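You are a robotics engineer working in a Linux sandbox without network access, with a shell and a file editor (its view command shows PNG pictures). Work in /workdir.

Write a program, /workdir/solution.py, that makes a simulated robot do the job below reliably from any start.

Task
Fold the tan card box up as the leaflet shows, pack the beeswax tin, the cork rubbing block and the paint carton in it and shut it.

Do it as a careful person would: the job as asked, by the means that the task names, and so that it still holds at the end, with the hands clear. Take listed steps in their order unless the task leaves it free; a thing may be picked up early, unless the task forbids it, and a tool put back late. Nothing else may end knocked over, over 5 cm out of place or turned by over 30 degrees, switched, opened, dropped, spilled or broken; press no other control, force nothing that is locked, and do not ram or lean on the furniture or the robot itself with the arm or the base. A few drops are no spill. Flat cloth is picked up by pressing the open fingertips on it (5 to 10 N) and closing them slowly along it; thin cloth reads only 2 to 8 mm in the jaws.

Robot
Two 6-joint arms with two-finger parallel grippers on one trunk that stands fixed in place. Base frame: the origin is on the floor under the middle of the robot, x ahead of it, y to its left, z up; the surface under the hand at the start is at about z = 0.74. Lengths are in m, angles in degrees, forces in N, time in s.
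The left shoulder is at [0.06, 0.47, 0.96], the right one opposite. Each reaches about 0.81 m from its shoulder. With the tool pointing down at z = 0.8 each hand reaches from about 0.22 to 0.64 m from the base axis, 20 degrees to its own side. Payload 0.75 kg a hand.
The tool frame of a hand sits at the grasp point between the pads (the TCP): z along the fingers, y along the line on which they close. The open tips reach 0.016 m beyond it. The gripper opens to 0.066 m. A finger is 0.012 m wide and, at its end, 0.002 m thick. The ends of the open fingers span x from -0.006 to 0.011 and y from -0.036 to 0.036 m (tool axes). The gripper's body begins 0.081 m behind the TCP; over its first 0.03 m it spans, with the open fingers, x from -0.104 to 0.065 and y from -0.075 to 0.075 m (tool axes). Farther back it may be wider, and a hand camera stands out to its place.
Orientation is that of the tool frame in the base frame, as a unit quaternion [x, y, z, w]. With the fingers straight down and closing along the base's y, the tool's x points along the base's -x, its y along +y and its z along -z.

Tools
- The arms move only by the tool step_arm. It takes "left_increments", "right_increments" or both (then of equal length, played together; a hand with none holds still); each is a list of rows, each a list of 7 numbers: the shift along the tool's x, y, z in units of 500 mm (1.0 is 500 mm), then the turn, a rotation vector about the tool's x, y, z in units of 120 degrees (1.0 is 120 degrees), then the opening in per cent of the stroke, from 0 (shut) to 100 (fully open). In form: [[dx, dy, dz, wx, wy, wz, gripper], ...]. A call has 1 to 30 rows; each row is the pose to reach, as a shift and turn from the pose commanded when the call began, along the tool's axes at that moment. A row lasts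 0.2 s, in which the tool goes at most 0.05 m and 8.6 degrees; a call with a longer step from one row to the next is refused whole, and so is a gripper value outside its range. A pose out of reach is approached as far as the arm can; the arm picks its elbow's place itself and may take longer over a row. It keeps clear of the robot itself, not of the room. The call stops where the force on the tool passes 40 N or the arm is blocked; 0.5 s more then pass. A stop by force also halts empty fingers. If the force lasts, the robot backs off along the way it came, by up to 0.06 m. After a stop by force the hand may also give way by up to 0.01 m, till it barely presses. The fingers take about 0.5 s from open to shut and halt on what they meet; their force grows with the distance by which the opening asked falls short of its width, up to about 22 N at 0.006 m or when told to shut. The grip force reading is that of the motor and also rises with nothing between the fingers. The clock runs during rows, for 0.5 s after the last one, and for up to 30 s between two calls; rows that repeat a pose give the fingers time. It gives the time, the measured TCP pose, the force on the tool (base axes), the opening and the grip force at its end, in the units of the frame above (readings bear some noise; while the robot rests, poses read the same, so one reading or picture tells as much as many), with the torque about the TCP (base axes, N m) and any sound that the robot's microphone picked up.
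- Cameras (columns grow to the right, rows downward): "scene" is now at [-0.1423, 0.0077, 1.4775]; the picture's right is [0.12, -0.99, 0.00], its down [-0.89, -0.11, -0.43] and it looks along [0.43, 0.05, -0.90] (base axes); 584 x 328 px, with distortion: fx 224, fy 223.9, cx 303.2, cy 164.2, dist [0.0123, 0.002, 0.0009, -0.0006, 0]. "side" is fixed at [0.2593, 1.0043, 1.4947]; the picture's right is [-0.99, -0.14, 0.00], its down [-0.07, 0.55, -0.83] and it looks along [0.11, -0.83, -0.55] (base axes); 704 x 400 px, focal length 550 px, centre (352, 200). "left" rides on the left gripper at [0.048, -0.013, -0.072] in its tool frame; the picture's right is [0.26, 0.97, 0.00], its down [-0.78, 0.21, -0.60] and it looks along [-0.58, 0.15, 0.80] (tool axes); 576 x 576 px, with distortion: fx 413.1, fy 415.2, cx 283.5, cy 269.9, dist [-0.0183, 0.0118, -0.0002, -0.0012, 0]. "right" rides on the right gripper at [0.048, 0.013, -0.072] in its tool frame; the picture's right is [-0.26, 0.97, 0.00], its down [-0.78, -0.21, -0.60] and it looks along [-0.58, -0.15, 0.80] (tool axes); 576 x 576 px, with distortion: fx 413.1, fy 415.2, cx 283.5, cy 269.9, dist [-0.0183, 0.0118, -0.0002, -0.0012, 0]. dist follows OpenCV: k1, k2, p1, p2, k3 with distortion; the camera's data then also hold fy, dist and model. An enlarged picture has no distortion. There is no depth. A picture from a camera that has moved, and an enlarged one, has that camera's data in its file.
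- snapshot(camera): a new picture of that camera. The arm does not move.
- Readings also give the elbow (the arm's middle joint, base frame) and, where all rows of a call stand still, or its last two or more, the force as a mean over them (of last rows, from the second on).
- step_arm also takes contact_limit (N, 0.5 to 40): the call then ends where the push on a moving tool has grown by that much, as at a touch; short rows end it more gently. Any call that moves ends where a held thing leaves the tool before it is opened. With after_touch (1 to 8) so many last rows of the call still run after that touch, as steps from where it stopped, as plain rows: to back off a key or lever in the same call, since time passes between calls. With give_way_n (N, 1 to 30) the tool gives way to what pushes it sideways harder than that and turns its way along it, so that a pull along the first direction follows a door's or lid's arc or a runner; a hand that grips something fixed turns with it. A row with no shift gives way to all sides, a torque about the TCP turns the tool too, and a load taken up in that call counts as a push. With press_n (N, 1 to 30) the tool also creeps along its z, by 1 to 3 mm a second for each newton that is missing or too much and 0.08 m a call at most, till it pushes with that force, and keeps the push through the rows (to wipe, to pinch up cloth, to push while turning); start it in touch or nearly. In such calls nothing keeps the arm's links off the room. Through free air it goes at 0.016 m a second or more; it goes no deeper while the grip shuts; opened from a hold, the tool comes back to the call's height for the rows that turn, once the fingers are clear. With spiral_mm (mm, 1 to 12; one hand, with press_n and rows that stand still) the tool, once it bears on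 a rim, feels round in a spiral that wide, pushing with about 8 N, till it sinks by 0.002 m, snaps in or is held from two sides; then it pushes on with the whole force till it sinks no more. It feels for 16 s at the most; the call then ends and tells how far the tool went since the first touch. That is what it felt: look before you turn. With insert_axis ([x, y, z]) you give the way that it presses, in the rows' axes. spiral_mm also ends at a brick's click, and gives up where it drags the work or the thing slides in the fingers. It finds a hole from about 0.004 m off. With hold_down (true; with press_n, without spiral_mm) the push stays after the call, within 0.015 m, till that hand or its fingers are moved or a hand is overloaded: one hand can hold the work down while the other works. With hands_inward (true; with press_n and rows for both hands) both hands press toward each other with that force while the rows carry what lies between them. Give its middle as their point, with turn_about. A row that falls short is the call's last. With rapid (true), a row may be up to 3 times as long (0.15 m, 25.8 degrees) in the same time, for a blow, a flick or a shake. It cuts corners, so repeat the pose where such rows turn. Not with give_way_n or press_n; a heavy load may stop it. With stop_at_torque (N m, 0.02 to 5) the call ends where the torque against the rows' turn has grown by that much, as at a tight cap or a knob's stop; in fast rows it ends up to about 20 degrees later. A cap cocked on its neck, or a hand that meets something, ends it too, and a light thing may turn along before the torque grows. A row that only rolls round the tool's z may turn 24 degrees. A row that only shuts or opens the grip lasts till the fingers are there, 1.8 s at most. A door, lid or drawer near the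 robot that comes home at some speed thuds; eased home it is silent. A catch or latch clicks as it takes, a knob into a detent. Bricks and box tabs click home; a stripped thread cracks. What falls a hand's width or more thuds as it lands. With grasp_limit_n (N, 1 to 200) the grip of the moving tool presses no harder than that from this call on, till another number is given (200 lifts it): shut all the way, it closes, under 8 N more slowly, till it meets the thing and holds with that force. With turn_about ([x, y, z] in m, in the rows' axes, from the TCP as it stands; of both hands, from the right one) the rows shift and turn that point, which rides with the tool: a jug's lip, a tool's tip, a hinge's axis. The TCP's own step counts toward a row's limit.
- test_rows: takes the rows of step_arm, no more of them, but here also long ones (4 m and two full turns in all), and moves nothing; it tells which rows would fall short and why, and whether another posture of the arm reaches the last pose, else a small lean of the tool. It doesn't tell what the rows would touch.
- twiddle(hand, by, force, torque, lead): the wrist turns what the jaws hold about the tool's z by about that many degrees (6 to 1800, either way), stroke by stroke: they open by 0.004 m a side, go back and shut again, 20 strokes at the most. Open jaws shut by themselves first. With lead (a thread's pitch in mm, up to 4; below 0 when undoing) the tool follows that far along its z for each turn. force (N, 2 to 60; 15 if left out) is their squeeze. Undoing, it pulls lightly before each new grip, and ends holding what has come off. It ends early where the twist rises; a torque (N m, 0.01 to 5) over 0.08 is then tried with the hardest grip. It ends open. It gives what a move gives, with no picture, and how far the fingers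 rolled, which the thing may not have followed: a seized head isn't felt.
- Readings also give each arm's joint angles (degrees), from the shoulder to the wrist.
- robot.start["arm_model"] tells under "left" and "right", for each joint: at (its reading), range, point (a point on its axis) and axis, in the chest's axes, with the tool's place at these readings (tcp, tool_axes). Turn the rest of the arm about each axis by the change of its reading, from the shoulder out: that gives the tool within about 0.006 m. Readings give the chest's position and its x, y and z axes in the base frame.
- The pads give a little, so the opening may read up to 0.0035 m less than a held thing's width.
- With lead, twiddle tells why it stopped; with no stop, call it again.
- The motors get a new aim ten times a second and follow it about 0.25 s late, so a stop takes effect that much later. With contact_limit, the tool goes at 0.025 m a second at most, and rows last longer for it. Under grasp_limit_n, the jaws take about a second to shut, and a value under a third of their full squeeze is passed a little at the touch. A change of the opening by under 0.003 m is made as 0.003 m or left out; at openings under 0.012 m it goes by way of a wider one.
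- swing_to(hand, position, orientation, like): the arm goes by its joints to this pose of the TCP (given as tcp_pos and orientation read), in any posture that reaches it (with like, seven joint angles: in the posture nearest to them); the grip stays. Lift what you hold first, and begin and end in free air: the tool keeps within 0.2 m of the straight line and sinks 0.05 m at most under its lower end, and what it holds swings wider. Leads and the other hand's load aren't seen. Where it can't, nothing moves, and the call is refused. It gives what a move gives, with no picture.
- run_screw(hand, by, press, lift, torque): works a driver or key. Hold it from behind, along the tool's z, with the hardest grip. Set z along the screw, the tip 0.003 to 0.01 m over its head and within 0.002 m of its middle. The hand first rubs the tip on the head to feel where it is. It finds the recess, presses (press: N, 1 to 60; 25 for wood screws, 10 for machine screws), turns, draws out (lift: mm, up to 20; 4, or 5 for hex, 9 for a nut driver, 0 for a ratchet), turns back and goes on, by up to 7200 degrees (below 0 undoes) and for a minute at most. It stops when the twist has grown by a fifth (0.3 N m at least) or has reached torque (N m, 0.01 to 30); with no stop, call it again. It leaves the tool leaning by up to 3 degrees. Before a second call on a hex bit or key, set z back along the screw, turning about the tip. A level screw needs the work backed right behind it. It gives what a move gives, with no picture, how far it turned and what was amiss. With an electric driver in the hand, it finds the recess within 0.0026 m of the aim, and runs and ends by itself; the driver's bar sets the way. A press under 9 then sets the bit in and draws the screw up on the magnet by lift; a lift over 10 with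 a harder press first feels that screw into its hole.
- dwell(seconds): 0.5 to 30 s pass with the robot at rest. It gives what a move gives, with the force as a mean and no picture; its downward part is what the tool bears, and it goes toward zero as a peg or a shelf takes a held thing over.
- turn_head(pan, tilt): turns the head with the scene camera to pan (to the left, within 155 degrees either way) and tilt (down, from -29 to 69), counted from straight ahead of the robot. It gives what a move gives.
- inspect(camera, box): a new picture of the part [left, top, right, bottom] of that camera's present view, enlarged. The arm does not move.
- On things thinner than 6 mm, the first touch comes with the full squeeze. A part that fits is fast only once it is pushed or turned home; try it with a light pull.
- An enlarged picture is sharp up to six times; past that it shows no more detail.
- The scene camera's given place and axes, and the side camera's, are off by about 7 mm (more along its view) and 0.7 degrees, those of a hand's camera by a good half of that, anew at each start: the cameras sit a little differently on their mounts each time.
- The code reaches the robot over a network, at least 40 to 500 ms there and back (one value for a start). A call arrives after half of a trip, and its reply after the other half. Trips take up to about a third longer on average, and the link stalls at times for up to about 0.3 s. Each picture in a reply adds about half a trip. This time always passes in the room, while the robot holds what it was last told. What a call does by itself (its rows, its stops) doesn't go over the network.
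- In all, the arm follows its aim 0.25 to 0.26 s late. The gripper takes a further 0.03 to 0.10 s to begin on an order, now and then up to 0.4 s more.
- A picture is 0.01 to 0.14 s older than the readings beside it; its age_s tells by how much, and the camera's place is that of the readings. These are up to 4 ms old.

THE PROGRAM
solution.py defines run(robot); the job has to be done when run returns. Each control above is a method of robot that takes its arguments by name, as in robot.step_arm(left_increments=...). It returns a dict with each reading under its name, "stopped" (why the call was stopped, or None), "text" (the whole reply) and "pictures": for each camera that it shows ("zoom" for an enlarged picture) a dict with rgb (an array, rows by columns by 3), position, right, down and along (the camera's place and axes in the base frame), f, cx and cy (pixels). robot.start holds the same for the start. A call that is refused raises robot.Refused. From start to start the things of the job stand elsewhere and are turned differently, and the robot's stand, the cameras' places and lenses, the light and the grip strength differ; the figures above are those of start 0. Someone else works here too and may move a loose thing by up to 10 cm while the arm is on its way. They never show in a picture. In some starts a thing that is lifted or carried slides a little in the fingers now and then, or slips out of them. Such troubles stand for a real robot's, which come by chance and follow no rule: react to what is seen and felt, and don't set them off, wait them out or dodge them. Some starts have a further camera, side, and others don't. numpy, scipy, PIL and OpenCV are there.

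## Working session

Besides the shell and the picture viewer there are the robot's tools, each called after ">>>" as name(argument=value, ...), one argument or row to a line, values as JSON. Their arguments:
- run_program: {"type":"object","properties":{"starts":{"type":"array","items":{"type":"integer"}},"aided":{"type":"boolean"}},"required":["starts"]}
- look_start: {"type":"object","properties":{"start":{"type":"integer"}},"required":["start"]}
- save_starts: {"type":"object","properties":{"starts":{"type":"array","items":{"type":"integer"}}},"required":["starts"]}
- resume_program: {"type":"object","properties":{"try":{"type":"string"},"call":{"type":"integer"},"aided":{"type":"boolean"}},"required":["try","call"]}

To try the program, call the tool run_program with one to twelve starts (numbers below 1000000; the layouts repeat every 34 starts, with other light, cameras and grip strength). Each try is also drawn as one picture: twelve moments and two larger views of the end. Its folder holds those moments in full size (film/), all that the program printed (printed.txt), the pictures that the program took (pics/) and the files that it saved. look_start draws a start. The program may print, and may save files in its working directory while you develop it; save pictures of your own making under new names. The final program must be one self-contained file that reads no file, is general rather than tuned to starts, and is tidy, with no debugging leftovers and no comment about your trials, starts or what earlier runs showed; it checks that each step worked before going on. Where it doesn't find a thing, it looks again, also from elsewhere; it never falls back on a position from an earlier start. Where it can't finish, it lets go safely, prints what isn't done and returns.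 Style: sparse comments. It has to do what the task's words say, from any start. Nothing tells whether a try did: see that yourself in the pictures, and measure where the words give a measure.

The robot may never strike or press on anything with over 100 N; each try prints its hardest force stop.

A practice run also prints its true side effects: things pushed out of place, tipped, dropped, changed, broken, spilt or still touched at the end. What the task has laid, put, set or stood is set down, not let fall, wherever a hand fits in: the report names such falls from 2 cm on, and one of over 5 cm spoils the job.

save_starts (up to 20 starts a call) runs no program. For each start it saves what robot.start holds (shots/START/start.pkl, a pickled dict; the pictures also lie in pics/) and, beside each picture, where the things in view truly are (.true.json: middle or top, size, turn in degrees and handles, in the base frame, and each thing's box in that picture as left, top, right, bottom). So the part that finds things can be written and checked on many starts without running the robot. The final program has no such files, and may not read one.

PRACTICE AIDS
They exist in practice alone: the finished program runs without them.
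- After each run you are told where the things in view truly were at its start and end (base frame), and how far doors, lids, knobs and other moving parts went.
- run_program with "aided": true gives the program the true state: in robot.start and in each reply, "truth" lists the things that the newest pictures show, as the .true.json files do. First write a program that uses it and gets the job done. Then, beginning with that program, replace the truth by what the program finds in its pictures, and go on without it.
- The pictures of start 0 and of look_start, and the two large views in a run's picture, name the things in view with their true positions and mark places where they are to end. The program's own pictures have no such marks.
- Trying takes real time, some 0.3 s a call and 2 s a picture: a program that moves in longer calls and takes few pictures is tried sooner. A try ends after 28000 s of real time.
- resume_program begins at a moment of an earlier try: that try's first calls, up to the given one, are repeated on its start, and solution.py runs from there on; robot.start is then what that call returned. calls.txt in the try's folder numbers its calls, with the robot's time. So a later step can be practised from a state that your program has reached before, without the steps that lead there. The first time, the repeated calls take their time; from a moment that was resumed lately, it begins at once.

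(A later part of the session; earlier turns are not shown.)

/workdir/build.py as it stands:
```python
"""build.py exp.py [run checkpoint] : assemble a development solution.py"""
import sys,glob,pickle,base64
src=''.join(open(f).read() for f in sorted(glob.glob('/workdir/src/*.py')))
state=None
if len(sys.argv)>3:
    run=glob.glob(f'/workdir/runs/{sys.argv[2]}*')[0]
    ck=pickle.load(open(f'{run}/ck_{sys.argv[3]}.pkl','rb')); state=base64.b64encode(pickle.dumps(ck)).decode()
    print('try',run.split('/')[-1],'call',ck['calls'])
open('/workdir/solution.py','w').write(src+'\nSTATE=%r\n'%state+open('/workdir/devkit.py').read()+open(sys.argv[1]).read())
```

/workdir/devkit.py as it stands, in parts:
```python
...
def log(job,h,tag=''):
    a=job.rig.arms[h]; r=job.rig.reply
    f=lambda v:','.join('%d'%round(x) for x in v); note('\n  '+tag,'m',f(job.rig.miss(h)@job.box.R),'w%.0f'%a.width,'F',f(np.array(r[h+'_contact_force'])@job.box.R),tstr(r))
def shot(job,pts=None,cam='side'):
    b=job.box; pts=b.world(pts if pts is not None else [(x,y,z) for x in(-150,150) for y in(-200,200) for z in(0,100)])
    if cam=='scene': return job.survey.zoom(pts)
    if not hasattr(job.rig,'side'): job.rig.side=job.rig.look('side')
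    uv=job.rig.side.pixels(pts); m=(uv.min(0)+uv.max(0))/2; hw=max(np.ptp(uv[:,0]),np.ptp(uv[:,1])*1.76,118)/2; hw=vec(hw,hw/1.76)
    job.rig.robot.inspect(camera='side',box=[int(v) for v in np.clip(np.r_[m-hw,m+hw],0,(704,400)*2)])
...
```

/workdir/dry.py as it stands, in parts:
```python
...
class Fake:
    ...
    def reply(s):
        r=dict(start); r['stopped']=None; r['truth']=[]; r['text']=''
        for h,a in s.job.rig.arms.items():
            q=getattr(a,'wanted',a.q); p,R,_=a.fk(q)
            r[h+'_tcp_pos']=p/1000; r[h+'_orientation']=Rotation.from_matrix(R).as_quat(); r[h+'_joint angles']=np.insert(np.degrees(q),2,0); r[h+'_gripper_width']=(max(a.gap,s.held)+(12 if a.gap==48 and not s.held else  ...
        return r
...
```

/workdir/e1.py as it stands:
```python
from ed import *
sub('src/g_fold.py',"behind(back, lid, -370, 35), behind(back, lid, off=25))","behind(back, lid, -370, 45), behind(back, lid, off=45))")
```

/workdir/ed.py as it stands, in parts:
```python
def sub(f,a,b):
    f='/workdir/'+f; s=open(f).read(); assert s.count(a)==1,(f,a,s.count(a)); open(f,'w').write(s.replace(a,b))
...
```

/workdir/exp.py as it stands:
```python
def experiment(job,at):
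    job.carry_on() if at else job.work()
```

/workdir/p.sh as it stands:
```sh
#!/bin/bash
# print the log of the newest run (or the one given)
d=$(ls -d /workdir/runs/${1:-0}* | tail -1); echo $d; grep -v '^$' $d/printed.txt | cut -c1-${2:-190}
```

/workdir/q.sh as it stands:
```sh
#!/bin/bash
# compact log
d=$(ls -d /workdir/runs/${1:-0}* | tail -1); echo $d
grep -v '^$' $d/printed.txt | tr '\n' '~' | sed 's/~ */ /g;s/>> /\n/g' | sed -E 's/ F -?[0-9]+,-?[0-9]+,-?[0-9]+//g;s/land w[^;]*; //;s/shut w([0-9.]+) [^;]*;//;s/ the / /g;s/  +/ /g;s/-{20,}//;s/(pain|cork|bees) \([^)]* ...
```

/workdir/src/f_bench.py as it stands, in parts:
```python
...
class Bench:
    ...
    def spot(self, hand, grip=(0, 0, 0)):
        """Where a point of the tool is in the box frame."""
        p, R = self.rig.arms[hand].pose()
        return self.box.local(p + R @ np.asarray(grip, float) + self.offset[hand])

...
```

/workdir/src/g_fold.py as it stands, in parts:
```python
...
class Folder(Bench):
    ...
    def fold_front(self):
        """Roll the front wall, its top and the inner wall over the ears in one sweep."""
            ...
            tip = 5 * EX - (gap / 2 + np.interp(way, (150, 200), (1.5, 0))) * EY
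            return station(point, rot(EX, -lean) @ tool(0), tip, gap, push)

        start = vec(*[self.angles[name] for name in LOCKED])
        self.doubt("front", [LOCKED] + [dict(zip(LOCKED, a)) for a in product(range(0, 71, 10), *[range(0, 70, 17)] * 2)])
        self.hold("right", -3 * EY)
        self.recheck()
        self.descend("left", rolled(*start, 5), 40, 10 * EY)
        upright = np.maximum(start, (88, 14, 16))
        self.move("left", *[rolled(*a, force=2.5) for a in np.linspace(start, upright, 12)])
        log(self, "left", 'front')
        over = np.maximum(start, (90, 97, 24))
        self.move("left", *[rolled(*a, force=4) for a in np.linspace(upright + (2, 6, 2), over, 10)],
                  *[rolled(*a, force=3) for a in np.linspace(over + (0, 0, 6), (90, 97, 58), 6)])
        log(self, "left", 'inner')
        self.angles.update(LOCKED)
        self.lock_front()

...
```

```bash
cd /workdir && cat src/h_pack.py; cat dry.py; cat vm.py ed.py dryall.sh
```

```text
FIRST_PLACE, FOLDING_PLACE, PACKING_PLACE = Place(394, 45, 0), Place(379, 45, 0), Place(315, 5, 0)
GRIP = 16
UPRIGHT = [(0, 0)]
LEANS = sorted(product((0, 14, 26, 36, 45), (0, 7)), key=lambda lean: lean[0] + 6 * lean[1])
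ITEM_AREA = (210, -450), (730, 480)
# Where the hands need the table beside the blank: ranges of X and Y in the box frame.
ELBOW_ROOM = (((140, 172), (30, 105)), ((125, 160), (-280, -195)), ((-40, 40), (188, 350)), ((-40, 40), (-385, -337)))


class Packer(Folder):
    def __init__(self, robot):
        super().__init__(robot)
        self.items = [Item("paint carton", 75, 42, (-0.3, 0.58), (34, 26)),
                      Item("cork rubbing block", 70, 40, (0.66, 0.94), (34, -33), rough=True),
                      Item("beeswax tin", 53, 53, (1.07, 1.6), (-44, 0))]
        self.plan = self.foreign = None

    def find_items(self):
        """Look for the items, and chart what else is on the table."""
        for pan, tilt in ((None, None), (20, 45), (-20, 60)):
            if pan is not None:
                self.survey.aim_head(pan, tilt)
            view = self.survey.table_view()
            self.survey.note_hue(view, self.box, self.angles)
            for item in self.items:
                if pan is None or item.place is None:
                    item.place = self.survey.find_item(view, item, *ITEM_AREA)
                    spotted(self, view, item)
            if pan is None:
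                first = view
            if all(item.place or item.stowed for item in self.items):
                break
        if view is not first:
            self.survey.aim_head()
        known = first.cover(self.box, slabs(self.angles))
        for item in self.items:
            if item.place:
                known |= first.cover(item.place, [item.solid])
        self.plan = plan = Plan(first, (150, -520), (780, 520), 3)
        strange = ~colour_masks(plan.rgb)[1] & (first.sample(cv2.dilate(known, np.ones((9, 9))), plan.uv, 0, 0) == 0)
        self.foreign = cv2.morphologyEx(np.float32(strange), cv2.MORPH_OPEN, np.ones((3, 3)))

    def relief(self, without):
        """Heights over the table. What stands at its back is taken to be tall."""
        x = self.plan.points[..., 0]
        heights = np.float32(np.where(x < DECK[0], 90, self.foreign * np.where(x > 600, 300, 45)))
        solids = [self.box.world(slab) for slab in slabs(self.angles)]
        solids += [item.place.world(item.solid + CARD * EZ) for item in self.items if item.place and item is not without]
        for solid in sorted(solids, key=lambda s: s[:, 2].max()):
            self.plan.paint(heights, solid, solid[:, 2].max() - TABLE)
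        return heights

    def fits(self, hand, heights, tip, R, gap):
        """Whether a hand reaches a pose of the base frame and touches nothing there."""
        arm, points = self.rig.arms[hand], tip + hull(gap) @ R.T
        tall = self.plan.read(cv2.dilate(heights, np.ones((3, 3))), points)
        if np.any((tall > 6) & (points[:, 2] < TABLE + tall + 4)):
            return False
        return all(arm.reaches(tip + up * EZ, R) for up in (0, 70))

    def clasp(self, item, hand, place, look, heights, leans):
        """The most upright station at which the open fingers stand on both sides of an item."""
        aside = np.sign(np.sin(np.radians(self.rig.arms[hand].bearing(place.o) - look)))
        floor = min(self.plan.read(heights, place.o), CARD)
        for along, across in leans:
            R = rot(vec(*polar(aside, look), 0), across) @ tool(look, look, along)
            gap = min(item.width + (16 if across else 22), STROKE)
            tip = station(place.o, R)[0]
            tip[2] = TABLE + floor + (4 if along or across else 7) - (hull(gap) @ R.T)[:, 2].min()
            if self.fits(hand, heights, tip, R, gap):
                return tip, R, gap
        return None

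    def grasps(self, item, place, heights, leans=UPRIGHT):
        """The ways to take an item at a place, the handiest first: hand, bearing of its camera, station."""
        options = []
        for hand, turn in product(HANDS, range(0, 360, 20 if item.round else 180)):
            arm, look = self.rig.arms[hand], (place.yaw + turn + 180) % 360 - 180
            twist = abs(look - arm.bearing(place.o))
            if twist < 115:
                options.append((arm.span(place.o) + twist, hand, look))
        for _, hand, look in sorted(options):
            goal = self.clasp(item, hand, place, look, heights, leans)
            if goal:
                yield hand, look, goal

    def hover(self, item, hand, R):
        """Bring the hand over an item, and find the item with the hand's own camera."""
        point = item.place.o + 20 * EZ - 55 * R[:, 2] + 14 * R[:, 0]
        self.rig.move(hand, station(point + 30 * EZ, R, gap=STROKE), step=40, turn=8)
        self.rig.move(hand, station(point, R), step=12)
        view = self.survey.hand_view(hand)
        seen = self.survey.find_item(view, item, item.place.o[:2] - 90, item.place.o[:2] + 90)
        spotted(self, view, item, seen)
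        turn = 0 if item.round or not seen else (seen.yaw - item.place.yaw + 90) % 180 - 90
        if not seen or np.linalg.norm(seen.o - item.place.o) > 15 or abs(turn) > 12:
            raise Failed("the %s isn't where it was" % item.name)
        return seen.o - item.place.o, turn

    def take(self, item, hand, goal):
        """Grip an item. Gives the hand's pose, as its camera has corrected it."""
        rig, (tip, R, gap) = self.rig, goal
        shift, turn = self.hover(item, hand, R)
        tip, R = tip + shift, rot(EZ, turn) @ R
        rig.move(hand, (tip + 36 * EZ, R, gap), (tip + 24 * EZ,), step=12)
        rig.settle(hand)
        rig.move(hand, (tip,), step=8)
        self.expect_free(hand)
        rig.settle(hand, 2)
        rig.move(hand, *[(tip, R, 0)] * 6, grasp_limit_n=GRIP)
        log(self, hand, 'gripped g%.0f' % rig.arms[hand].grip)
        self.expect_held(item, hand)
        rig.carrying, item.stowed = True, False
        return tip, R

    def expect_held(self, item, hand):
        if abs(self.rig.arms[hand].width - item.width) > 7:
            raise Failed("the %s isn't in the fingers" % item.name)

    def let_go(self, item, hand, wider):
        self.rig.carrying = False
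        self.expect_held(item, hand)
        tip = self.rig.arms[hand].goal[0]
        self.rig.move(hand, *[(tip, None, item.width + wider)] * 3, (tip + 70 * EZ,), step=12, grasp_limit_n=200)

    def free_ways(self, item, wanted, heights, gripped):
        """Straight ways over the table that bring an item to a wanted place, the shortest first."""
        start, outline = item.place, item.outline * (1 + 8 / item.width)
        step = 1 + CARD * (gripped or self.plan.read(heights, start.world(outline)).any())
        moves = product(range(-240, 241, 8), range(-240, 241, 8), (0, -25, 25, -50, 50) if gripped else (0,))
        for move in sorted(moves, key=lambda m: np.hypot(m[0], m[1]) + abs(m[2])):
            end = start.moved(*move)
            if self.plan.read(heights, end.world(outline)).any() or not wanted(end):
                continue
            way = [start.moved(*m) for m in np.linspace(np.zeros(3), move, 3 + int(np.hypot(*move[:2]) / 15))]
            if all(self.plan.read(heights, place.world(outline)).max() < step for place in way[1:]):
                self.last_move = move
                yield way

    def slide(self, item, wanted):
        """Move an item over the table: with the fingertips if there is a way for that, else gripped."""
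        heights = self.relief(item)
        for way in islice(self.free_ways(item, wanted, heights, False), 250):
            for towing in self.towings(item, item.place, way[-1].o - way[0].o, heights):
                note('slide', item.name, towing[0], self.last_move, towing[1])
                return self.tow(item, *towing)
        grasps = list(self.grasps(item, item.place, heights, LEANS))
        for way in islice(self.free_ways(item, wanted, heights, True), 300 if grasps else 0):
            for hand, look, goal in grasps:
                stops = [self.clasp(item, hand, p, look + p.yaw - item.place.yaw, heights, LEANS) for p in way]
                if all(stops):
                    note('slide', item.name, hand, self.last_move, [np.degrees(np.arccos(-s[1][2, 2])).round().item() for s in (goal, stops[-1])], goal[2])
                    return self.skim(item, hand, goal, stops)
        raise Failed("there is no free way for the %s" % item.name)

    def stretched(self, hand, wrist, point):
        """Fingertips on a point, leaning so that the wrist stays about that far from the shoulder."""
        arm = self.rig.arms[hand]
        lean = np.degrees(np.arcsin(np.clip((arm.span(point) - wrist) / 200, 0.15, 0.76)))
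        return station(point, tool(arm.bearing(point), arm.bearing(point), lean), (8, 0, 0))[:2]

    def stroke(self, item, place, hand, shift):
        """Where the fingertips begin and end, and how hard they press. They go on top of a smooth thing.
        A rough one would stick, so they push it away from the shoulder or hook it in by its far edge."""
        way = unit(shift)
        if not item.rough:
            top = place.o + (item.HEIGHT - 2) * EZ
            return top - 5 * way, top + shift - 2 * way, 7
        outward = way @ (*polar(1, self.rig.arms[hand].bearing(place.o)), 0)
        if abs(outward) < 0.7:
            return None
        outline = place.world(item.outline) - place.o
        edge = place.o + np.min(outline[np.abs(outline @ np.cross(way, EZ)) < 16] @ way) * way
        height, press = (9, 0) if outward > 0 else (6, 4)
        return edge + height * EZ - 14 * way, edge + height * EZ + shift - 4 * way, press

    def towings(self, item, place, shift, heights):
        """The strokes by which a hand can shift an item from a place."""
        for hand, wrist in product(sorted(HANDS, key=lambda h: self.rig.arms[h].span(place.o + shift / 2)), (560, 505)):
            stroke = self.stroke(item, place, hand, shift)
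            if stroke and all(self.fits(hand, heights, *self.stretched(hand, wrist, p), 16)
                              for p in np.linspace(*stroke[:2], 4)):
                yield hand, wrist, *stroke

    def tow(self, item, hand, wrist, start, end, press):
        rig, way = self.rig, unit(end - start)
        shift = self.hover(item, hand, self.stretched(hand, wrist, item.place.o)[1])[0]
        points = np.linspace(start, end, 2 + int((end - start) @ way / 10)) + shift
        tip, R = self.stretched(hand, wrist, points[0])
        over = vec(*tip[:2], TABLE + item.HEIGHT + 8)
        rig.move(hand, (over + 18 * EZ, R, 16), (over,), step=12)
        rig.settle(hand, 2)
        rig.move(hand, *[(tip, R, None, -press * EZ)] * 2, step=3)
        log(self, hand, 'pressed')
        rig.move(hand, *[(*self.stretched(hand, wrist, p), None, press * (0.7 * way - EZ)) for p in points])
        log(self, hand, 'dragged')
        tip = rig.arms[hand].pose()[0]
        rig.move(hand, (tip,), (tip + 8 * EZ - 4 * way * item.rough,), (tip + 70 * EZ,), step=14)

    def skim(self, item, hand, goal, stops):
        """The item skims the table and turns between the pads as the hand changes its lean."""
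        self.take(item, hand, goal)
        self.rig.move(hand, *[(tip + 4 * EZ, R) for tip, R, _ in stops], (stops[-1][0],), (None,), step=12, turn=4,
                      grasp_limit_n=7)
        log(self, hand, 'skimmed')
        self.let_go(item, hand, 14)

    def folding_place(self):
        """The near side can only be taken well away from the robot's body."""
        return FIRST_PLACE if self.angles["near side"] < 50 else FOLDING_PLACE

    def work_zone(self, margin):
        zone, place = np.zeros(self.foreign.shape, np.float32), self.folding_place()
        for flat, now in zip(slabs({}), slabs(self.angles)):
            self.plan.paint(zone, np.vstack([place.world(flat), self.box.world(now)]), 1)
        zone = cv2.dilate(zone, np.ones((3, 3)))
        for xs, ys in ELBOW_ROOM:
            self.plan.paint(zone, FOLDING_PLACE.world(list(product(xs, ys, (0,)))), 1)
        return cv2.dilate(zone, np.ones((2 * margin // 3 + 1,) * 2))

    def in_the_way(self):
        zone = self.work_zone(0)
        return [item for item in self.items if item.place and self.plan.read(zone, item.place.world(item.outline)).any()]

    def put_aside(self, item):
        """Out of the work's way, to a place from which it can be fetched again."""
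        zone, heights = self.work_zone(6), cv2.dilate(self.relief(item), np.ones((5, 5)))

        def parked(place):
            if self.plan.read(zone, place.world(item.outline)).any():
                return False
            shifts = [vec(*polar(-20, arm.bearing(place.o)), 0) for arm in self.rig.arms.values()]
            return (any(any(self.towings(item, place, shift, heights)) for shift in shifts)
                    or any(self.grasps(item, place, heights, LEANS)))

        self.slide(item, parked)

    def bring_near(self, item):
        heights = cv2.dilate(self.relief(item), np.ones((7, 7)))

        def handy(place):
            near = min(arm.span(place.o) for arm in self.rig.arms.values()) < 555
            return near and any(self.grasps(item, place, heights))

        self.slide(item, handy)

    def inside(self, item):
        x, y, _ = self.box.local(item.place.world(item.outline)).T
        return np.abs(x).max() < 82 and -82 < y.min() and y.max() < 68

    def slot_for(self, item, hand):
        """The item's own slot, or the free spot nearest to it: a station of the box frame."""
        heights = self.relief(item)
        spots = product(range(-48, 49, 4), range(-44, 37, 4), (0, 90 if hand == "right" else -90))
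        for x, y, look in sorted([(*item.slot, 0), *spots], key=lambda s: np.hypot(*np.subtract(s[:2], item.slot)) + abs(s[2])):
            outline = Place(x, y, look).world(item.outline * (1 + 6 / item.width)) - TABLE * EZ
            goal = station((x, y, 9), tool(look), gap=item.width + 8)
            if (np.abs(outline[:, 0]).max() < 81 and np.abs(outline[:, 1] + 3).max() < 70
                    and self.plan.read(heights, self.box.world(outline)).max() < 10
                    and self.fits(hand, heights * (heights < 30), *self.based(hand, *goal)[:3])
                    and self.rig.arms[hand].reaches(self.box.world(goal[0]), self.box.R @ goal[1])):
                return goal
        raise Failed("there is no room in the box for the %s" % item.name)

    def pack(self, item, hand, goal):
        rig = self.rig
        self.offset[hand][:] = 0
        slot, upright, _, _ = self.slot_for(item, hand)
        tip, R = self.take(item, hand, goal)
        rig.move(hand, (tip + 10 * EZ,), (tip + 66 * EZ,), (tip + 66 * EZ,), step=15)
        self.move(hand, (slot + 64 * EZ, upright), step=30)
        log(self, hand, 'over')
        self.expect_held(item, hand)
        try:
            self.recheck(8)
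        except Failed:
            rig.move(hand, (tip + 66 * EZ, R), (tip + 66 * EZ,), (tip + 15 * EZ,), (tip,), (tip,), step=15)
            raise
        self.move(hand, (slot + 50 * EZ,))
        rig.settle(hand)
        self.move(hand, (slot + 12 * EZ,), step=10)
        self.move(hand, (slot,), (slot,), step=4)
        log(self, hand, 'down')
        self.expect_free(hand)
        self.let_go(item, hand, 8)
        item.stowed = True
"""Dry run of solution.py on an ideal robot: catches errors, prints clearances."""
import pickle,sys,os,io,contextlib,numpy as np,itertools,json,glob
from scipy.spatial import cKDTree
from scipy.spatial.transform import Rotation
os.makedirs('/tmp/dry',exist_ok=True); os.chdir('/tmp/dry')
src=open('/workdir/solution.py').read(); S={'__name__':'sol'}; exec(compile(src,'solution.py','exec'),S)
N=sys.argv[1]; start=pickle.load(open(f'/workdir/shots/{N}/start.pkl','rb'))
T={}
for f in glob.glob(f'/workdir/shots/{N}/**/*.true.json',recursive=True):
    d=json.load(open(f)); d=d if isinstance(d,list) else d.get('things') or d.get('truth') or list(d.values())[0]
    T.update({t['name']:t for t in d})
Place=S['Place']
def tp(n,add=0):
    t=T[n]; return Place(t['centre'][0]*1000,t['centre'][1]*1000,(t.get('yaw',0)+add+180)%360-180)
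def block(x,y,h,d=7):
    g=[np.linspace(a,b,max(2,int((b-a)/d)+1)) for a,b in(x,y,h)]
    P=np.array(list(itertools.product(*g))); m=np.zeros(len(P),bool)
    for k in range(3): m|=(P[:,k]==g[k][0])|(P[:,k]==g[k][-1])
    return P[m]*(1,1,-1)
def cloud(hand,gap):
    s=-1 if hand=='left' else 1
    B=[block((-25,25),(-77,77),(90,115)),block((-37,30),(-40,40),(90,115)),block((30,65),(s*13-22,s*13+22),(85,107)),block((-117,-65),(-25,25),(108,153)),block((-65,-30),(-20,20),(115,135)),block((-30,30),(-35,35),(115,225))]
    F=[(x,sg*(gap/2+y),-h) for sg in(1,-1) for h in np.arange(0,90,4) for x in np.linspace(np.interp(h,(0,50,70,90),(0,-20,-27,-27)),np.interp(h,(0,50,70,90),(10,21,31,31)),5) for y in(min(h*.105,8),min(1.5+h*.47,36))]
    return np.vstack(B),np.array(F)
class Refused(Exception): pass
class Fake:
    Refused=Refused
    def __init__(s): s.start=dict(start); s.job=None; s.n=0; s.held=0
    def reply(s):
        r=dict(start); r['stopped']=None; r['truth']=[]; r['text']=''
        for h,a in s.job.rig.arms.items():
            q=getattr(a,'wanted',a.q); p,R,_=a.fk(q)
            r[h+'_tcp_pos']=p/1000; r[h+'_orientation']=Rotation.from_matrix(R).as_quat(); r[h+'_joint angles']=np.insert(np.degrees(q),2,0); r[h+'_gripper_width']=(max(a.gap,s.held)+(12 if a.gap==48 and not s.held else 0))/1000; r[h+'_finger_force']=10.*(a.gap<60)
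        return r
    def __getattr__(s,k):
        def f(**kw):
            r=s.reply(); r['pictures']={**start['pictures'],'zoom':start['pictures']['scene']}; return r
        return f
fake=Fake(); _make=S['make']
def make(r):
    job,at=_make(r); fake.job=job; return job,at
S['make']=make
def arm_pts(a,q):
    R,t,pts=np.eye(3),np.zeros(3),[]
    for ax,c,d in zip(a.axes,a.points,q-a.at):
        pts.append(R@c+t); Q=S['expm'](ax*d); t,R=t+R@(c-Q@c),R@Q
    return np.vstack([np.linspace(pts[2],pts[4],20)])
BAD={}
_play=S['Rig'].play
def play(self,paths,**o):
    n=max(map(len,paths.values()),default=0); worst={}; qs={h:a.q for h,a in self.arms.items()}
    for k in range(n):
        C={}
        for h,a in self.arms.items():
            tip,R,gap=paths[h][min(k,len(paths[h])-1)][:3] if h in paths else (*a.goal,a.gap)
            qs[h],miss=a.ik(tip,R,qs[h]); B,F=cloud(h,gap); C[h]=(B@R.T+tip,F@R.T+tip,arm_pts(a,qs[h]))
            if h in paths:
                A=np.vstack(C[h][:2])
                for key,v in(('deck',np.maximum(A[:,0]-177,A[:,2]-830).min()),('table',C[h][0][:,2].min()-740),('reach',25-miss*20),('elbow',np.degrees(np.abs(np.c_[qs[h],qs[h]]-a.range).min())+10)): worst[h[0]+key]=min(worst.get(h[0]+key,999),v)
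        L,Rr=np.vstack(C['left'][:2]),np.vstack(C['right'][:2])
        d=min(cKDTree(L).query(Rr)[0].min(),cKDTree(L).query(C['right'][2])[0].min()-32,cKDTree(Rr).query(C['left'][2])[0].min()-32)
        worst['hands']=min(worst.get('hands',999),d)
    bad={k:round(float(v)) for k,v in worst.items() if v<15}
    if bad:
        import traceback
        key=' '.join([f'{f.name}:{f.lineno}' for f in traceback.extract_stack() if f.filename=='solution.py' and f.name not in('run','move','experiment','work','carry_on','<lambda>')][-3:])
        for k,v in bad.items(): BAD.setdefault(key,{})[k]=min(v,BAD.get(key,{}).get(k,99))
    return _play(self,paths,**o)
if '-f' not in sys.argv: S['Rig'].play=play
J=S['Job']; S['record']=S['spotted']=S['checkpoint']=lambda *a,**k:None
J.sight=J.recheck=lambda *a,**k:None
TRUE={}
def calibrate(self):
    self.box=tp('tan card box',180); self.survey.head=S['View'](start['pictures']['scene'],'scene'); self.survey.card_hue['scene']=0.5
    for it in self.items: TRUE[it.name]=tp(it.name)
J.calibrate=calibrate
def review(self):
    self.park(*S['HANDS'])
    for n,ch in self.doubts:
        if n=='back': self.angles.update(S['SHUT'])
    self.doubts=[]
J.review=review
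S['Survey'].note_hue=lambda *a:None
S['Survey'].find_item=lambda self,view,item,*a:TRUE[item.name]
_fi=J.find_items
def find_items(self):
    if self.plan is None:
        S['Survey'].table_view=lambda s:s.head
        _fi(self); x=self.plan.points[...,0]; c=self.plan.rgb.astype(int); dark=S['cv2'].dilate(np.uint8((c.max(2)<75)&(np.ptp(c,axis=2)<14)),np.ones((9,9)))>0; self.foreign*=((x>600)|((x>470)&(self.plan.points[...,1]>290)))&~dark
    for it in self.items: it.place=TRUE[it.name]
J.find_items=find_items
_slide=J.slide
def slide(self,item,wanted):
    old=S['note']; got=[]
    S['note']=lambda *a:(got.append(a),old(*a))
    fake.held=item.width
    try: _slide(self,item,wanted)
    finally: S['note']=old; fake.held=0
    TRUE[item.name]=TRUE[item.name].moved(*[g for g in got if g[0]=='slide'][0][3])
J.slide=slide
_pack=J.pack
def pack(self,item,hand,look):
    fake.held=item.width; tip,R,_,_=self.slot_for(item,hand)
    try: _pack(self,item,hand,look)
    finally: fake.held=0
    p=self.box.world(tip+5*R[:,0]); TRUE[item.name]=Place(p[0],p[1],self.box.yaw+np.degrees(np.arctan2(-R[1,0],-R[0,0]))); print(hand,(tip+5*R[:,0]).round()[:2],end='')
J.pack=pack
_ll=J.lift_lid
def ll(self):
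    fake.held=3; _ll(self); fake.held=0
J.lift_lid=ll
out=io.StringIO()
S['log']=S['tips']=lambda *a:None
with contextlib.redirect_stdout(out): S['run'](fake)
t=out.getvalue().strip()
if '-v' in sys.argv: print(t)
else: print(N,' | '.join(l[3:] for l in t.splitlines() if not any(k in l for k in('>> lifting','>> folding','>> seating','clock','>> shutting','>> moving the box'))and l.strip()))
for k,v in BAD.items(): print(' !',v,k)
"""vm.py cols width files(.pkl/.jpg/.png): montage"""
import sys,pickle,cv2,numpy as np
cols,w=int(sys.argv[1]),int(sys.argv[2]); ims=[]
for f in sys.argv[3:]:
    im=cv2.imdecode(pickle.load(open(f,'rb'))['jpg'],1)[...,::-1] if f.endswith('pkl') else cv2.imread(f)
    im=cv2.resize(im,(w,im.shape[0]*w//im.shape[1]),interpolation=cv2.INTER_AREA); cv2.putText(im,f[5:8]+' '+f.split('/')[-1][:-4],(3,12),0,0.4,(0,255,255)); ims.append(im)
H=max(i.shape[0] for i in ims); M=np.zeros((H*-(-len(ims)//cols),w*cols,3),np.uint8)
for k,i in enumerate(ims): M[H*(k//cols):H*(k//cols)+len(i),w*(k%cols):w*(k%cols+1)]=i
cv2.imwrite('/workdir/m.png',M)
def sub(f,a,b):
    f='/workdir/'+f; s=open(f).read(); assert s.count(a)==1,(f,a,s.count(a)); open(f,'w').write(s.replace(a,b))
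def between(f,a,b,new):
    f='/workdir/'+f; s=open(f).read(); i=s.index(a); j=s.index(b,i) if b else len(s); open(f,'w').write(s[:i]+new+s[j:])
echo ${@:-$(seq 0 33)} | tr " " "\n" | xargs -P2 -I{} python3 dry.py {} -f 2>&1 | sed 's/paint carton/PC/g;s/cork rubbing block/CB/g;s/beeswax tin/BT/g;s/fetching the //g;s/packing the /P /g;s/moving aside the /A /g;s/Trouble in [^|]*there is no free way for the/NOWAY/g;s/slide [A-Z]* //g;s/left/l/g;s/right/r/g;s/  */ /g' | sed 's#\.0##g;s#, #,#g' | cut -c1-230
```

```bash
cd /workdir && ./p.sh 067 && ls runs/067_start0/pics | head -40
```

```text
/workdir/runs/067_start0
{'left': array([ 2.3, -2.3,  0.7]), 'right': array([0., 0., 0.])} {'front': 0, 'top': 0, 'inner': 12, 'back': 0, 'lid': 0, 'flap': 0, 'far side': 88, 'far front ear': 99, 'far back ear': -13
  [  3. 177.  25.] m -2,-1,-2 w0 F 6,1,-8 box=379,38,-3 LS=85 RS=82 LFE=86 RFE=86 LBE=-6 FW=8 WT=9 IW=17 
  [  4. 150.  64.] m -1,-1,-1 w0 F -2,4,0 FW=31 WT=14 IW=22 
  [  4. 125.  77.] m -1,-1,3 w35 F -2,4,-3 FW=62 WT=11 IW=18 
  [ 4. 97. 69.] m -1,-1,0 w60 F -5,6,4 RS=81 LFE=90 RFE=91 FW=90 WT=9 IW=17 
  front m -1,-1,0 w60 F -5,6,4  
  [ 4. 80. 59.] m -1,-1,0 w60 F -7,8,6 LS=84 LFE=102 RFE=97 FW=91 WT=26 IW=28 
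  [ 5. 71. 44.] m 0,2,0 w54 F -7,9,9 LFE=104 RFE=99 FW=92 WT=44 IW=41 
  [ 7. 69. 31.] m 2,2,1 w49 F -6,5,5 RS=84 LFE=94 RFE=94 FW=91 WT=42 IW=75 
  [ 7. 69. 26.] m 2,0,4 w40 F -6,5,8 box=379,39,-3 LFE=91 RFE=91 FW=90 WT=41 IW=92 (slipped off) 
  [ 3. 74. 17.] m -2,0,-1 w32 F -8,3,-1 box=378,41,-2 LS=86 RS=86 LFE=90 RFE=90 FW=89 WT=40 IW=110 (slipped off) 
  [ 4. 78. 18.] m -1,3,1 w28 F -7,6,3 LS=87 RS=87 FW=90 WT=38 IW=118 
  inner m -1,3,1 w28 F -7,6,3  
DONE
clock 835 real 79 cpu 2
435_zoom.json
435_zoom.png
440_zoom.json
440_zoom.png
448_side.json
448_side.png
449_zoom.json
449_zoom.png
451_zoom.json
451_zoom.png
453_zoom.json
453_zoom.png
456_zoom.json
456_zoom.png
458_zoom.json
458_zoom.png
460_zoom.json
460_zoom.png
462_zoom.json
462_zoom.png
464_zoom.json
464_zoom.png
467_zoom.json
467_zoom.png
470_zoom.json
470_zoom.png
```

```bash
cd /workdir && P=runs/067_start0/pics && python3 vm.py 3 520 $P/{453,456,458,460,462,464,467,470}_zoom.png
```

```text
(no output)
```

View /workdir/m.png

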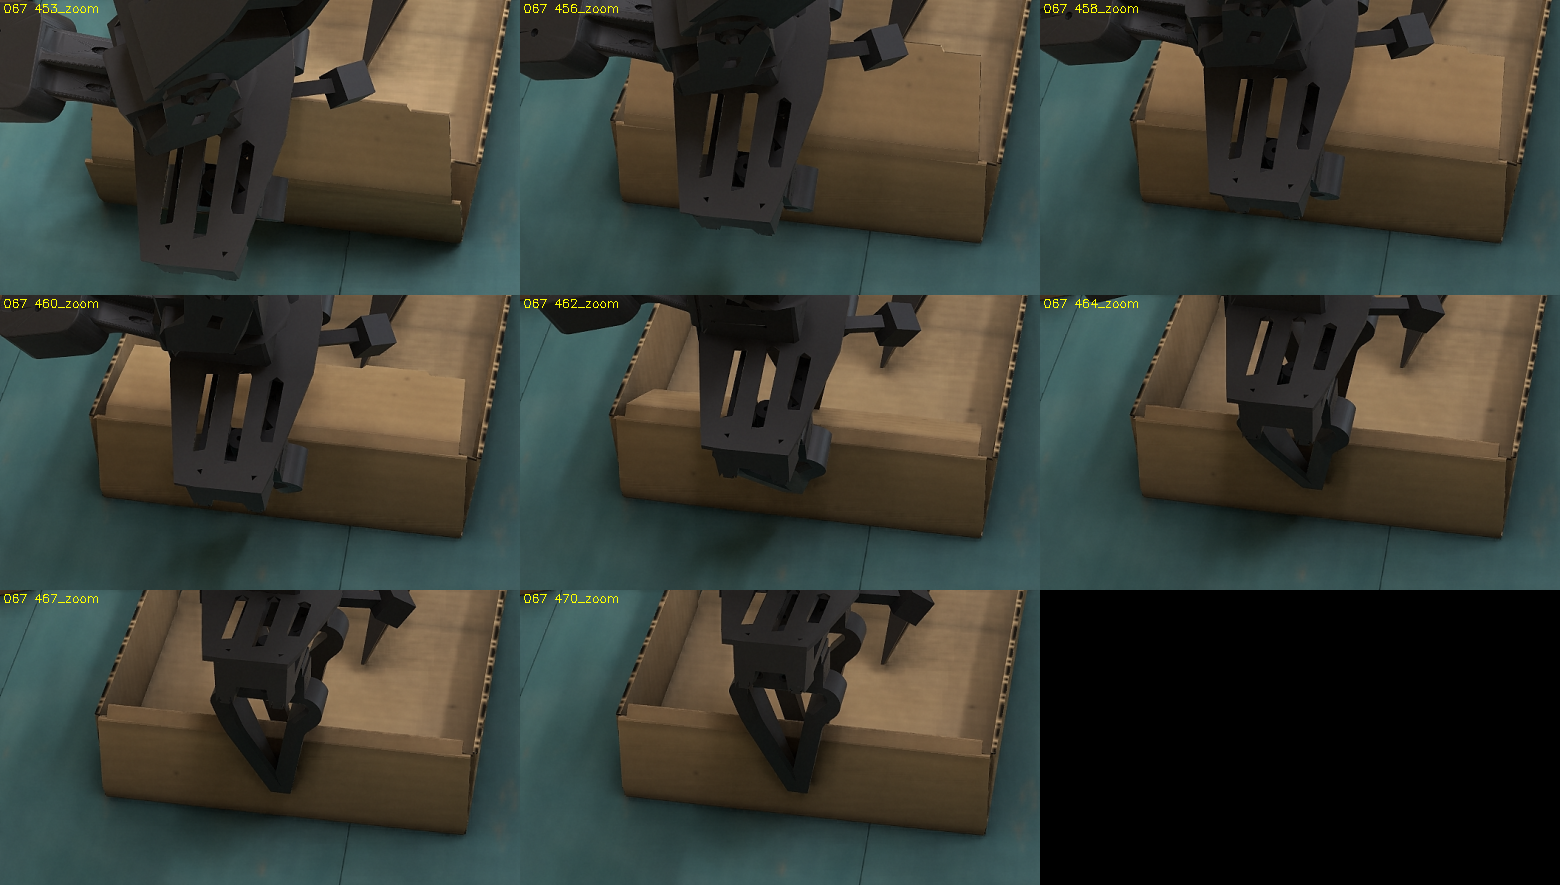

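```bash
cd /workdir && for s in 0 4 19 33; do ./q.sh 064_start$s 330 | grep -E 'runs/|folding (near|far) (side|front ear)|squaring|folding front wall|seating' | head -14; done; ./q.sh 064_start0 900 | grep -E 'folding front wall' | head -2
```

```text
/workdir/runs/064_start0
folding near side held m 3,1,-2 w65 RS=8 = (395,41,-3.8) near side 12(8) #141 
folding near side held m 1,-2,1 w65 RS=137 RFE=-6 RBE=-6 = (400,39,-6.7) near side 84(82) RFE=-1 #161 
folding far side held m 0,-1,-1 w66 LS=143 LFE=-18 LBE=-18 = (376,45,-2.9) far side 88(85) #210 
folding near front ear sight 19 [ 6.3 31.2 -70.8] held m 1,0,2 w13 LS=85 RS=75 LFE=-6 RFE=144 LBE=-6 = (375,44,-3.0) near side 75(75) near front ear 87(86) RFE=86 #229 
folding far front ear sight 24 [ 2.4 -2.2 2.8] held m 0,0,-1 w13 LS=78 LFE=145 = (375,43,-3.1) far side 81(78) far front ear 99(86) #248 
squaring near side pushed m -5,-1,-1 w66 RS=92 LFE=86 = (376,43,-3.5) near side 83(82) #262 
squaring near side pushed m -7,-2,0 w66 = (379,43,-4.3) near side 83(82) #279 
squaring near side pushed m -6,-2,0 w66 = (382,42,-5.4) near side 83(82) #293 
squaring far side pushed m 5,2,1 w66 LS=92 RS=82 = (379,44,-3.3) far side 88(85) #369 
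folding front wall front m 1,-1,1 w60 RS=81 LFE=90 RFE=89 RBE=0 FW=89 WT=9 IW=17 inner m 4,-3,10 w30 RS=85 RFE=90 FW=90 WT=36 IW=107 shut g18 m -6,-6,-5 w27 TILT1 LS=86 RS=86 WT=25 IW=124 BW=1 open m 0,0,1 w32 FW=89 WT=27 IW=117 BW=0 Trouble in folding front wall: stopped in row 4 (left hand): force on tool passed its limit at 4
folding front wall front m 1,0,-1 w53 LS=84 RS=81 LFE=88 RFE=87 FW=79 WT=21 IW=78 inner m 2,3,-2 w40 RS=83 RFE=93 FW=78 WT=13 IW=94 shut g18 m 1,-4,1 w40 RS=82 RFE=87 FW=77 WT=14 open m 0,-1,0 w38 RS=83 RFE=88 WT=15 IW=95 Trouble in folding front wall: stopped in row 4 (left hand): force on tool passed its limit at 40 N (the rea
folding front wall front m 4,-7,23 w50 LS=81 RS=81 LFE=121 RFE=120 FW=94 WT=20 IW=72 Trouble in folding front wall: stopped in row 12 (left hand): force on tool passed its limit at 40 N (the reading = (375,41,0.2) front 50(53) top 34(20) inner 17(73) RFE=86 FW=53 IW=73 #456 
folding front wall [reloc err [1.4 0.1 0.3] 0.57] front m 0,1,5 w61 LS=82 RS=82 LFE=86 FW=59 Trouble in folding front wall: stopped in row 7 (left hand): force on tool passed its limit at 40 N (the readings = (373,40,0.0) front 50(53) top 34(20) inner 51(59) FW=53 IW=59 #473 FAILED folding front wall doesn't succeed ['experiment
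/workdir/runs/064_start4
folding near side held m 0,-2,-2 w66 RS=145 RFE=-24 RBE=-24 = (396,41,0.6) near side 88(86) RFE=-10 #137 cork (555,7,-88.0) 0.88 e[ 1. -1.] 
folding far side held m 1,-1,-3 w66 LS=146 LFE=-27 LBE=-27 = (376,44,2.0) far side 88(87) #184 
folding near front ear sight 47 [ 1.7 -1.7 2.9] held m 0,0,-1 w13 LS=87 RS=78 LFE=-12 RFE=146 LBE=-12 = (375,43,1.7) near side 78(78) near front ear 87(87) RFE=87 #203 
folding far front ear sight 27 [ 1.2 -1.8 0.3] held m -1,1,-5 w13 LS=80 LFE=144 = (376,43,1.6) far side 82(80) far front ear 96(85) #222 
squaring near side pushed m -7,-2,-3 w66 RS=92 LFE=85 = (377,42,1.4) near side 87(86) #239 
squaring far side pushed m 4,4,-5 w66 LS=92 RS=86 = (375,44,2.7) far side 89(87) #256 
folding front wall front m -2,-1,-2 w61 LS=86 LFE=89 RFE=89 FW=88 WT=11 IW=20 inner m -2,-1,-1 w28 LS=90 RS=90 LFE=92 RFE=92 FW=90 WT=98 IW=58 (slipped off) (slipped off) (slipped off) shut g24 m -1,-1,1 w10 LS=88 RS=88 LFE=90 RFE=90 WT=68 IW=112 open m -1,-2,2 w30 LS=89 RS=89 WT=77 IW=102 = (375,39,3.1) front 89(90) top 86(77) 
seating front wall [heard click, click] pressed m -1,0,1 w50 WT=84 IW=96 = (375,39,3.2) FW=89 #308 
/workdir/runs/064_start19
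folding near side held m 2,0,-1 w66 RS=147 RFE=-28 RBE=-28 = (397,42,3.9) near side 88(87) RFE=-13 #150 
folding far side held m 0,-2,0 w66 LS=140 LFE=-12 LBE=-12 = (374,46,5.0) far side 86(83) #220 
folding near front ear sight 44 [ 5.6 -2.3 3.3] {left hand out of reach, approached as far as arm can: row 4 (row 4: arm would meet robot's body; short by 0.004 m and 0.0 degrees)} (short 0.004) held m 2,-3,3 w13 LS=83 RS=80 LFE=0 RFE=147 LBE=0 = (374,45,4.9) near side 80(80) near front ear 87(88) #240 
folding far front ear sight 20 [ 5.3 -2.3 1.2] held m 1,3,-5 w13 LS=69 LFE=128 RFE=87 = (379,43,3.8) far side 73(69) far front ear 72(75) #260 
folding far front ear sight 45 [ 5.5 0.4 -0.7] held m -2,1,-6 w12 LS=63 LFE=152 = (379,41,3.5) far side 73(68) far front ear 93(90) #279 
squaring near side pushed m -5,1,-3 w66 LS=68 RS=92 LFE=90 = (379,41,3.5) near side 89(88) #296 
squaring far side Trouble in squaring far side: something is in left hand's way = (375,40,3.8) far side 72(67) #308 
squaring far side pushed m 8,0,14 w66 LS=92 RS=88 = (375,40,3.8) far side 75(71) #326 
squaring far side pushed m -2,1,-4 w66 LS=80 LFE=74 = (374,40,3.8) far side 72(67) #343 
folding front wall front m 1,-2,4 w61 LS=68 LFE=90 RFE=89 FW=88 WT=10 IW=18 inner m 3,-1,5 w26 LS=90 RS=90 RFE=90 FW=89 WT=97 IW=55 shut g33 m 3,-2,3 w9 LS=89 RS=89 FW=90 WT=70 IW=110 [heard click, click] open m 2,-2,2 w30 WT=79 IW=100 = (379,42,2.4) front 89(90) top 86(79) inner 94(100) #408 
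seating front wall pressed m 0,-1,0 w50 WT=82 IW=97 = (379,42,2.4) FW=89 WT=83 #418 
/workdir/runs/064_start33
folding near side held m 2,-1,0 w66 RS=146 RFE=-28 RBE=-28 = (394,41,3.5) near side 88(87) RFE=-12 #90 
folding far side held m 2,1,-2 w66 LS=143 LFE=-20 LBE=-20 = (370,46,4.1) far side 88(85) LFE=-8 #146 
folding near front ear sight 43 [-3. -2.5 2.7] held m 1,0,1 w14 LS=85 RS=79 RFE=142 LBE=-8 = (376,46,3.1) near side 79(79) near front ear 84(84) RFE=84 #173 
folding far front ear sight 21 [-2.4 0.7 0.1] held m 0,-1,0 w13 LS=78 LFE=149 LBE=-7 = (376,45,3.1) far side 81(78) far front ear 96(89) LFE=89 #192 
squaring near side pushed m -6,-2,0 w66 RS=92 = (377,44,2.3) near side 88(87) #207 
squaring far side pushed m 4,1,0 w66 LS=92 RS=87 = (376,45,3.1) far side 88(86) #224 
folding front wall front m 1,0,-1 w61 RS=86 LFE=90 RFE=90 FW=90 WT=12 IW=14 inner m 4,2,1 w28 LS=90 RS=90 LFE=91 RFE=91 WT=97 IW=58 shut g33 m 3,1,1 w9 LS=88 RS=89 LFE=90 RFE=90 WT=68 IW=112 [heard click, click] open m 1,-1,-1 w30 LS=89 WT=79 IW=100 = (378,36,2.5) front 89(90) top 86(79) inner 94(100) #261 
seating front wall pressed m 1,0,0 w50 WT=84 IW=96 = (378,36,2.6) FW=89 IW=95 #271 
folding front wall front m 1,-1,1 w60 RS=81 LFE=90 RFE=89 RBE=0 FW=89 WT=9 IW=17 inner m 4,-3,10 w30 RS=85 RFE=90 FW=90 WT=36 IW=107 shut g18 m -6,-6,-5 w27 TILT1 LS=86 RS=86 WT=25 IW=124 BW=1 open m 0,0,1 w32 FW=89 WT=27 IW=117 BW=0 Trouble in folding front wall: stopped in row 4 (left hand): force on tool passed its limit at 40 N (the readings = (370,24,-0.4) front 40(51) top 68(20) inner 0(73) FW=51 WT=20 IW=73 #407 
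folding front wall front m 1,0,-1 w53 LS=84 RS=81 LFE=88 RFE=87 FW=79 WT=21 IW=78 inner m 2,3,-2 w40 RS=83 RFE=93 FW=78 WT=13 IW=94 shut g18 m 1,-4,1 w40 RS=82 RFE=87 FW=77 WT=14 open m 0,-1,0 w38 RS=83 RFE=88 WT=15 IW=95 Trouble in folding front wall: stopped in row 4 (left hand): force on tool passed its limit at 40 N (the readings = (377,41,0.1) front 40(51) top 68(16) inner 34(73) RFE=86 FW=51 WT=16 IW=73 #441 
```

```bash
cd /workdir && cat > x1.py <<'E'
def chunked(job,hand,n,pts=None,cam='side'):
    mv=job.move
    def m(h,*st,**o):
        if h!=hand or len(st)<=n+2: return mv(h,*st,**o)
        for k in range(0,len(st),n):
            mv(h,*st[k:k+n],**o)
            if pts: shot(job,pts,cam); job.rig.reply['truth']=job.rig.robot.last.get('truth')
            log(job,h,str(job.spot(h).round()))
    job.move=m
def experiment(job,at):
    chunked(job,'left',3)
    job.fold_front()
E
python3 - <<'E'
from ed import *
sub('src/g_fold.py','''        upright = np.maximum(start, (88, 14, 16))''','''        upright = np.maximum(start, (82, 14, 16))''')
sub('src/g_fold.py','''        over = np.maximum(start, (90, 97, 24))''','''        over = np.maximum(start, (84, 97, 24))''')
E
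python3 build.py x1.py 064_start0 383
```

```text
try 064_start0 call 383
```

>>> resume_program(
  try="064_start0",
  call=383,
  aided=true,
)

```text
start 0: the program ran to its end; ended at 841 s after 31 calls; force stops 0; side effects: kit is still touched; picture: runs/068_start0/film.png
truly, at the start (base frame, m): tan card box middle [0.313, -0.031, 0.741], turned -178.0 degrees; beeswax tin middle [0.497, 0.124, 0.75], turned 24.0 degrees; tan card box inside top [0.313, -0.032, 0.743], turned -178.0 degrees; cork rubbing block middle [0.568, -0.062, 0.75], turned -152.0 degrees; paint carton middle [0.464, 0.262, 0.75], turned -45.0 degrees; tan card box back wall middle [0.317, -0.142, 0.741], turned to -0.0 degrees (shut 90.0, open 0.0); tan card box left back ear middle [0.433, -0.137, 0.741], turned to 0.0 degrees (shut 90.0, open 0.0); tan card box lid middle [0.321, -0.248, 0.741], turned to 0.0 degrees (shut 90.0, open 0.0); tan card box left side middle [0.429, -0.026, 0.741], turned to 0.0 degrees (shut 90.0, open 0.0); tan card box right back ear middle [0.201, -0.146, 0.741], turned to 0.0 degrees (shut 90.0, open 0.0); tan card box left lid wing middle [0.427, -0.247, 0.741], turned to 0.0 degrees (shut 90.0, open 0.0); tan card box right side middle [0.197, -0.035, 0.741], turned to 0.0 degrees (shut 90.0, open 0.0); tan card box right lid wing middle [0.215, -0.255, 0.741], turned to 0.0 degrees (shut 90.0, open 0.0); tan card box front wall middle [0.308, 0.08, 0.741], turned to -0.0 degrees (shut 90.0, open 0.0); tan card box left front ear middle [0.424, 0.086, 0.741], turned to -0.0 degrees (shut 90.0, open 0.0); tan card box lid flap middle [0.325, -0.349, 0.741], turned to 0.0 degrees (shut 90.0, open 0.0)
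truly, at the end (base frame, m): tan card box middle [0.378, 0.04, 0.741], turned 177.0 degrees; beeswax tin middle [0.576, 0.187, 0.75], turned 33.0 degrees; tan card box inside top [0.378, 0.038, 0.743], turned 177.0 degrees; cork rubbing block middle [0.589, -0.057, 0.75], turned -155.0 degrees; paint carton middle [0.479, 0.291, 0.75], turned -41.0 degrees; tan card box inner wall middle [0.382, 0.135, 0.797], turned to 70.0 degrees (shut 90.0, open 0.0); tan card box back wall middle [0.373, -0.072, 0.742], turned to 0.2 degrees (shut 90.0, open 0.0); tan card box wall top middle [0.383, 0.157, 0.784], turned to 33.0 degrees (shut 90.0, open 0.0); tan card box front wall middle [0.382, 0.141, 0.761], turned to 51.8 degrees (shut 90.0, open 0.0); tan card box left front ear middle [0.446, 0.122, 0.768], turned to 85.9 degrees (shut 90.0, open 0.0); tan card box right front ear middle [0.315, 0.128, 0.77], turned to 85.9 degrees (shut 90.0, open 0.0); tan card box right side middle [0.283, 0.044, 0.766], turned to 81.9 degrees (shut 90.0, open 0.0); tan card box left side middle [0.471, 0.036, 0.766], turned to 85.2 degrees (shut 90.0, open 0.0); tan card box right back ear middle [0.278, -0.067, 0.766], turned to -0.5 degrees (shut 90.0, open 0.0); tan card box left back ear middle [0.469, -0.075, 0.766], turned to -5.8 degrees (shut 90.0, open 0.0); tan card box lid middle [0.368, -0.177, 0.742], turned to -0.2 degrees (shut 90.0, open 0.0)
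truly, parts that move: tan card box back wall turns from 90 (shut) to 0 (open) degrees: -0 at the start, -0 to 0.2 on the way, 0.2 at the end; tan card box left back ear turns from 90 (shut) to 0 (open) degrees: 0 at the start, -5.8 to 0 on the way, -5.8 at the end; tan card box lid turns from 90 (shut) to 0 (open) degrees: 0 at the start, -0.2 to 0 on the way, -0.2 at the end; tan card box left side turns from 90 (shut) to 0 (open) degrees: 0 at the start, 0 to 87.9 on the way, 85.2 at the end; tan card box right back ear turns from 90 (shut) to 0 (open) degrees: 0 at the start, -0.5 to 0 on the way, -0.5 at the end; tan card box left lid wing turns from 90 (shut) to 0 (open) degrees: 0 at the start, 0 to 0 on the way, 0 at the end; tan card box right side turns from 90 (shut) to 0 (open) degrees: 0 at the start, 0 to 87.9 on the way, 81.9 at the end; tan card box right lid wing turns from 90 (shut) to 0 (open) degrees: 0 at the start, 0 to 0.1 on the way, 0.1 at the end

  [  4. 178.  24.] m -1,-1,-2 w0 F 6,1,-8 box=379,38,-3 LS=85 RS=82 LFE=86 RFE=86 LBE=-6 FW=7 WT=9 IW=17 
  [  4. 153.  62.] m -1,-1,0 w0 F -1,1,-8 FW=29 WT=13 IW=21 
  [  4. 128.  77.] m -1,-3,3 w30 F -3,5,-2 FW=57 WT=12 IW=19 
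  [  5. 105.  71.] m 0,-1,1 w60 F -7,6,3 RS=81 LFE=89 RFE=88 FW=84 WT=9 IW=17 
  front m 0,-1,1 w60 F -7,6,3  
  [ 5. 87. 64.] m 0,-2,2 w61 F -7,7,7 LS=84 LFE=93 RFE=92 FW=91 WT=17 IW=25 
  [ 5. 74. 50.] m 0,1,0 w47 F -7,8,7 LFE=104 RFE=98 FW=92 WT=46 IW=29 
  [ 7. 71. 38.] m 2,1,4 w46 F -6,6,9 RS=84 LFE=97 RFE=96 FW=91 WT=48 IW=58 
  [ 7. 70. 28.] m 2,-1,4 w38 F -7,5,8 LS=85 RS=85 LFE=93 RFE=93 WT=52 IW=78 
  [ 7. 73. 23.] m 2,-1,4 w30 F -5,5,6 LS=86 RS=86 LFE=89 RFE=89 FW=88 WT=53 IW=95 
  [ 7. 76. 20.] m 2,0,3 w28 F -7,5,5 LFE=90 RFE=90 FW=89 WT=54 IW=102 
  inner m 2,0,3 w28 F -7,5,5  (slipped off) 
  shut g21 m -1,0,-2 w10 F 9,-11,1 box=378,40,-3 LS=88 RS=88 FW=91 WT=58 IW=121 
  [ 4. 84. 11.] m -1,0,1 w10 F -9,8,8 FW=90 WT=59 IW=120 
  [ 5. 83.  9.] m 0,0,2 w10 F 2,-1,17 WT=60 IW=119 
  [ 5. 83.  9.] m 0,0,2 w10 F 1,-1,16  
  open m -1,-2,0 w31 F -3,3,2 FW=89 WT=51 IW=112 
DONE
clock 840 real 82 cpu 1
```

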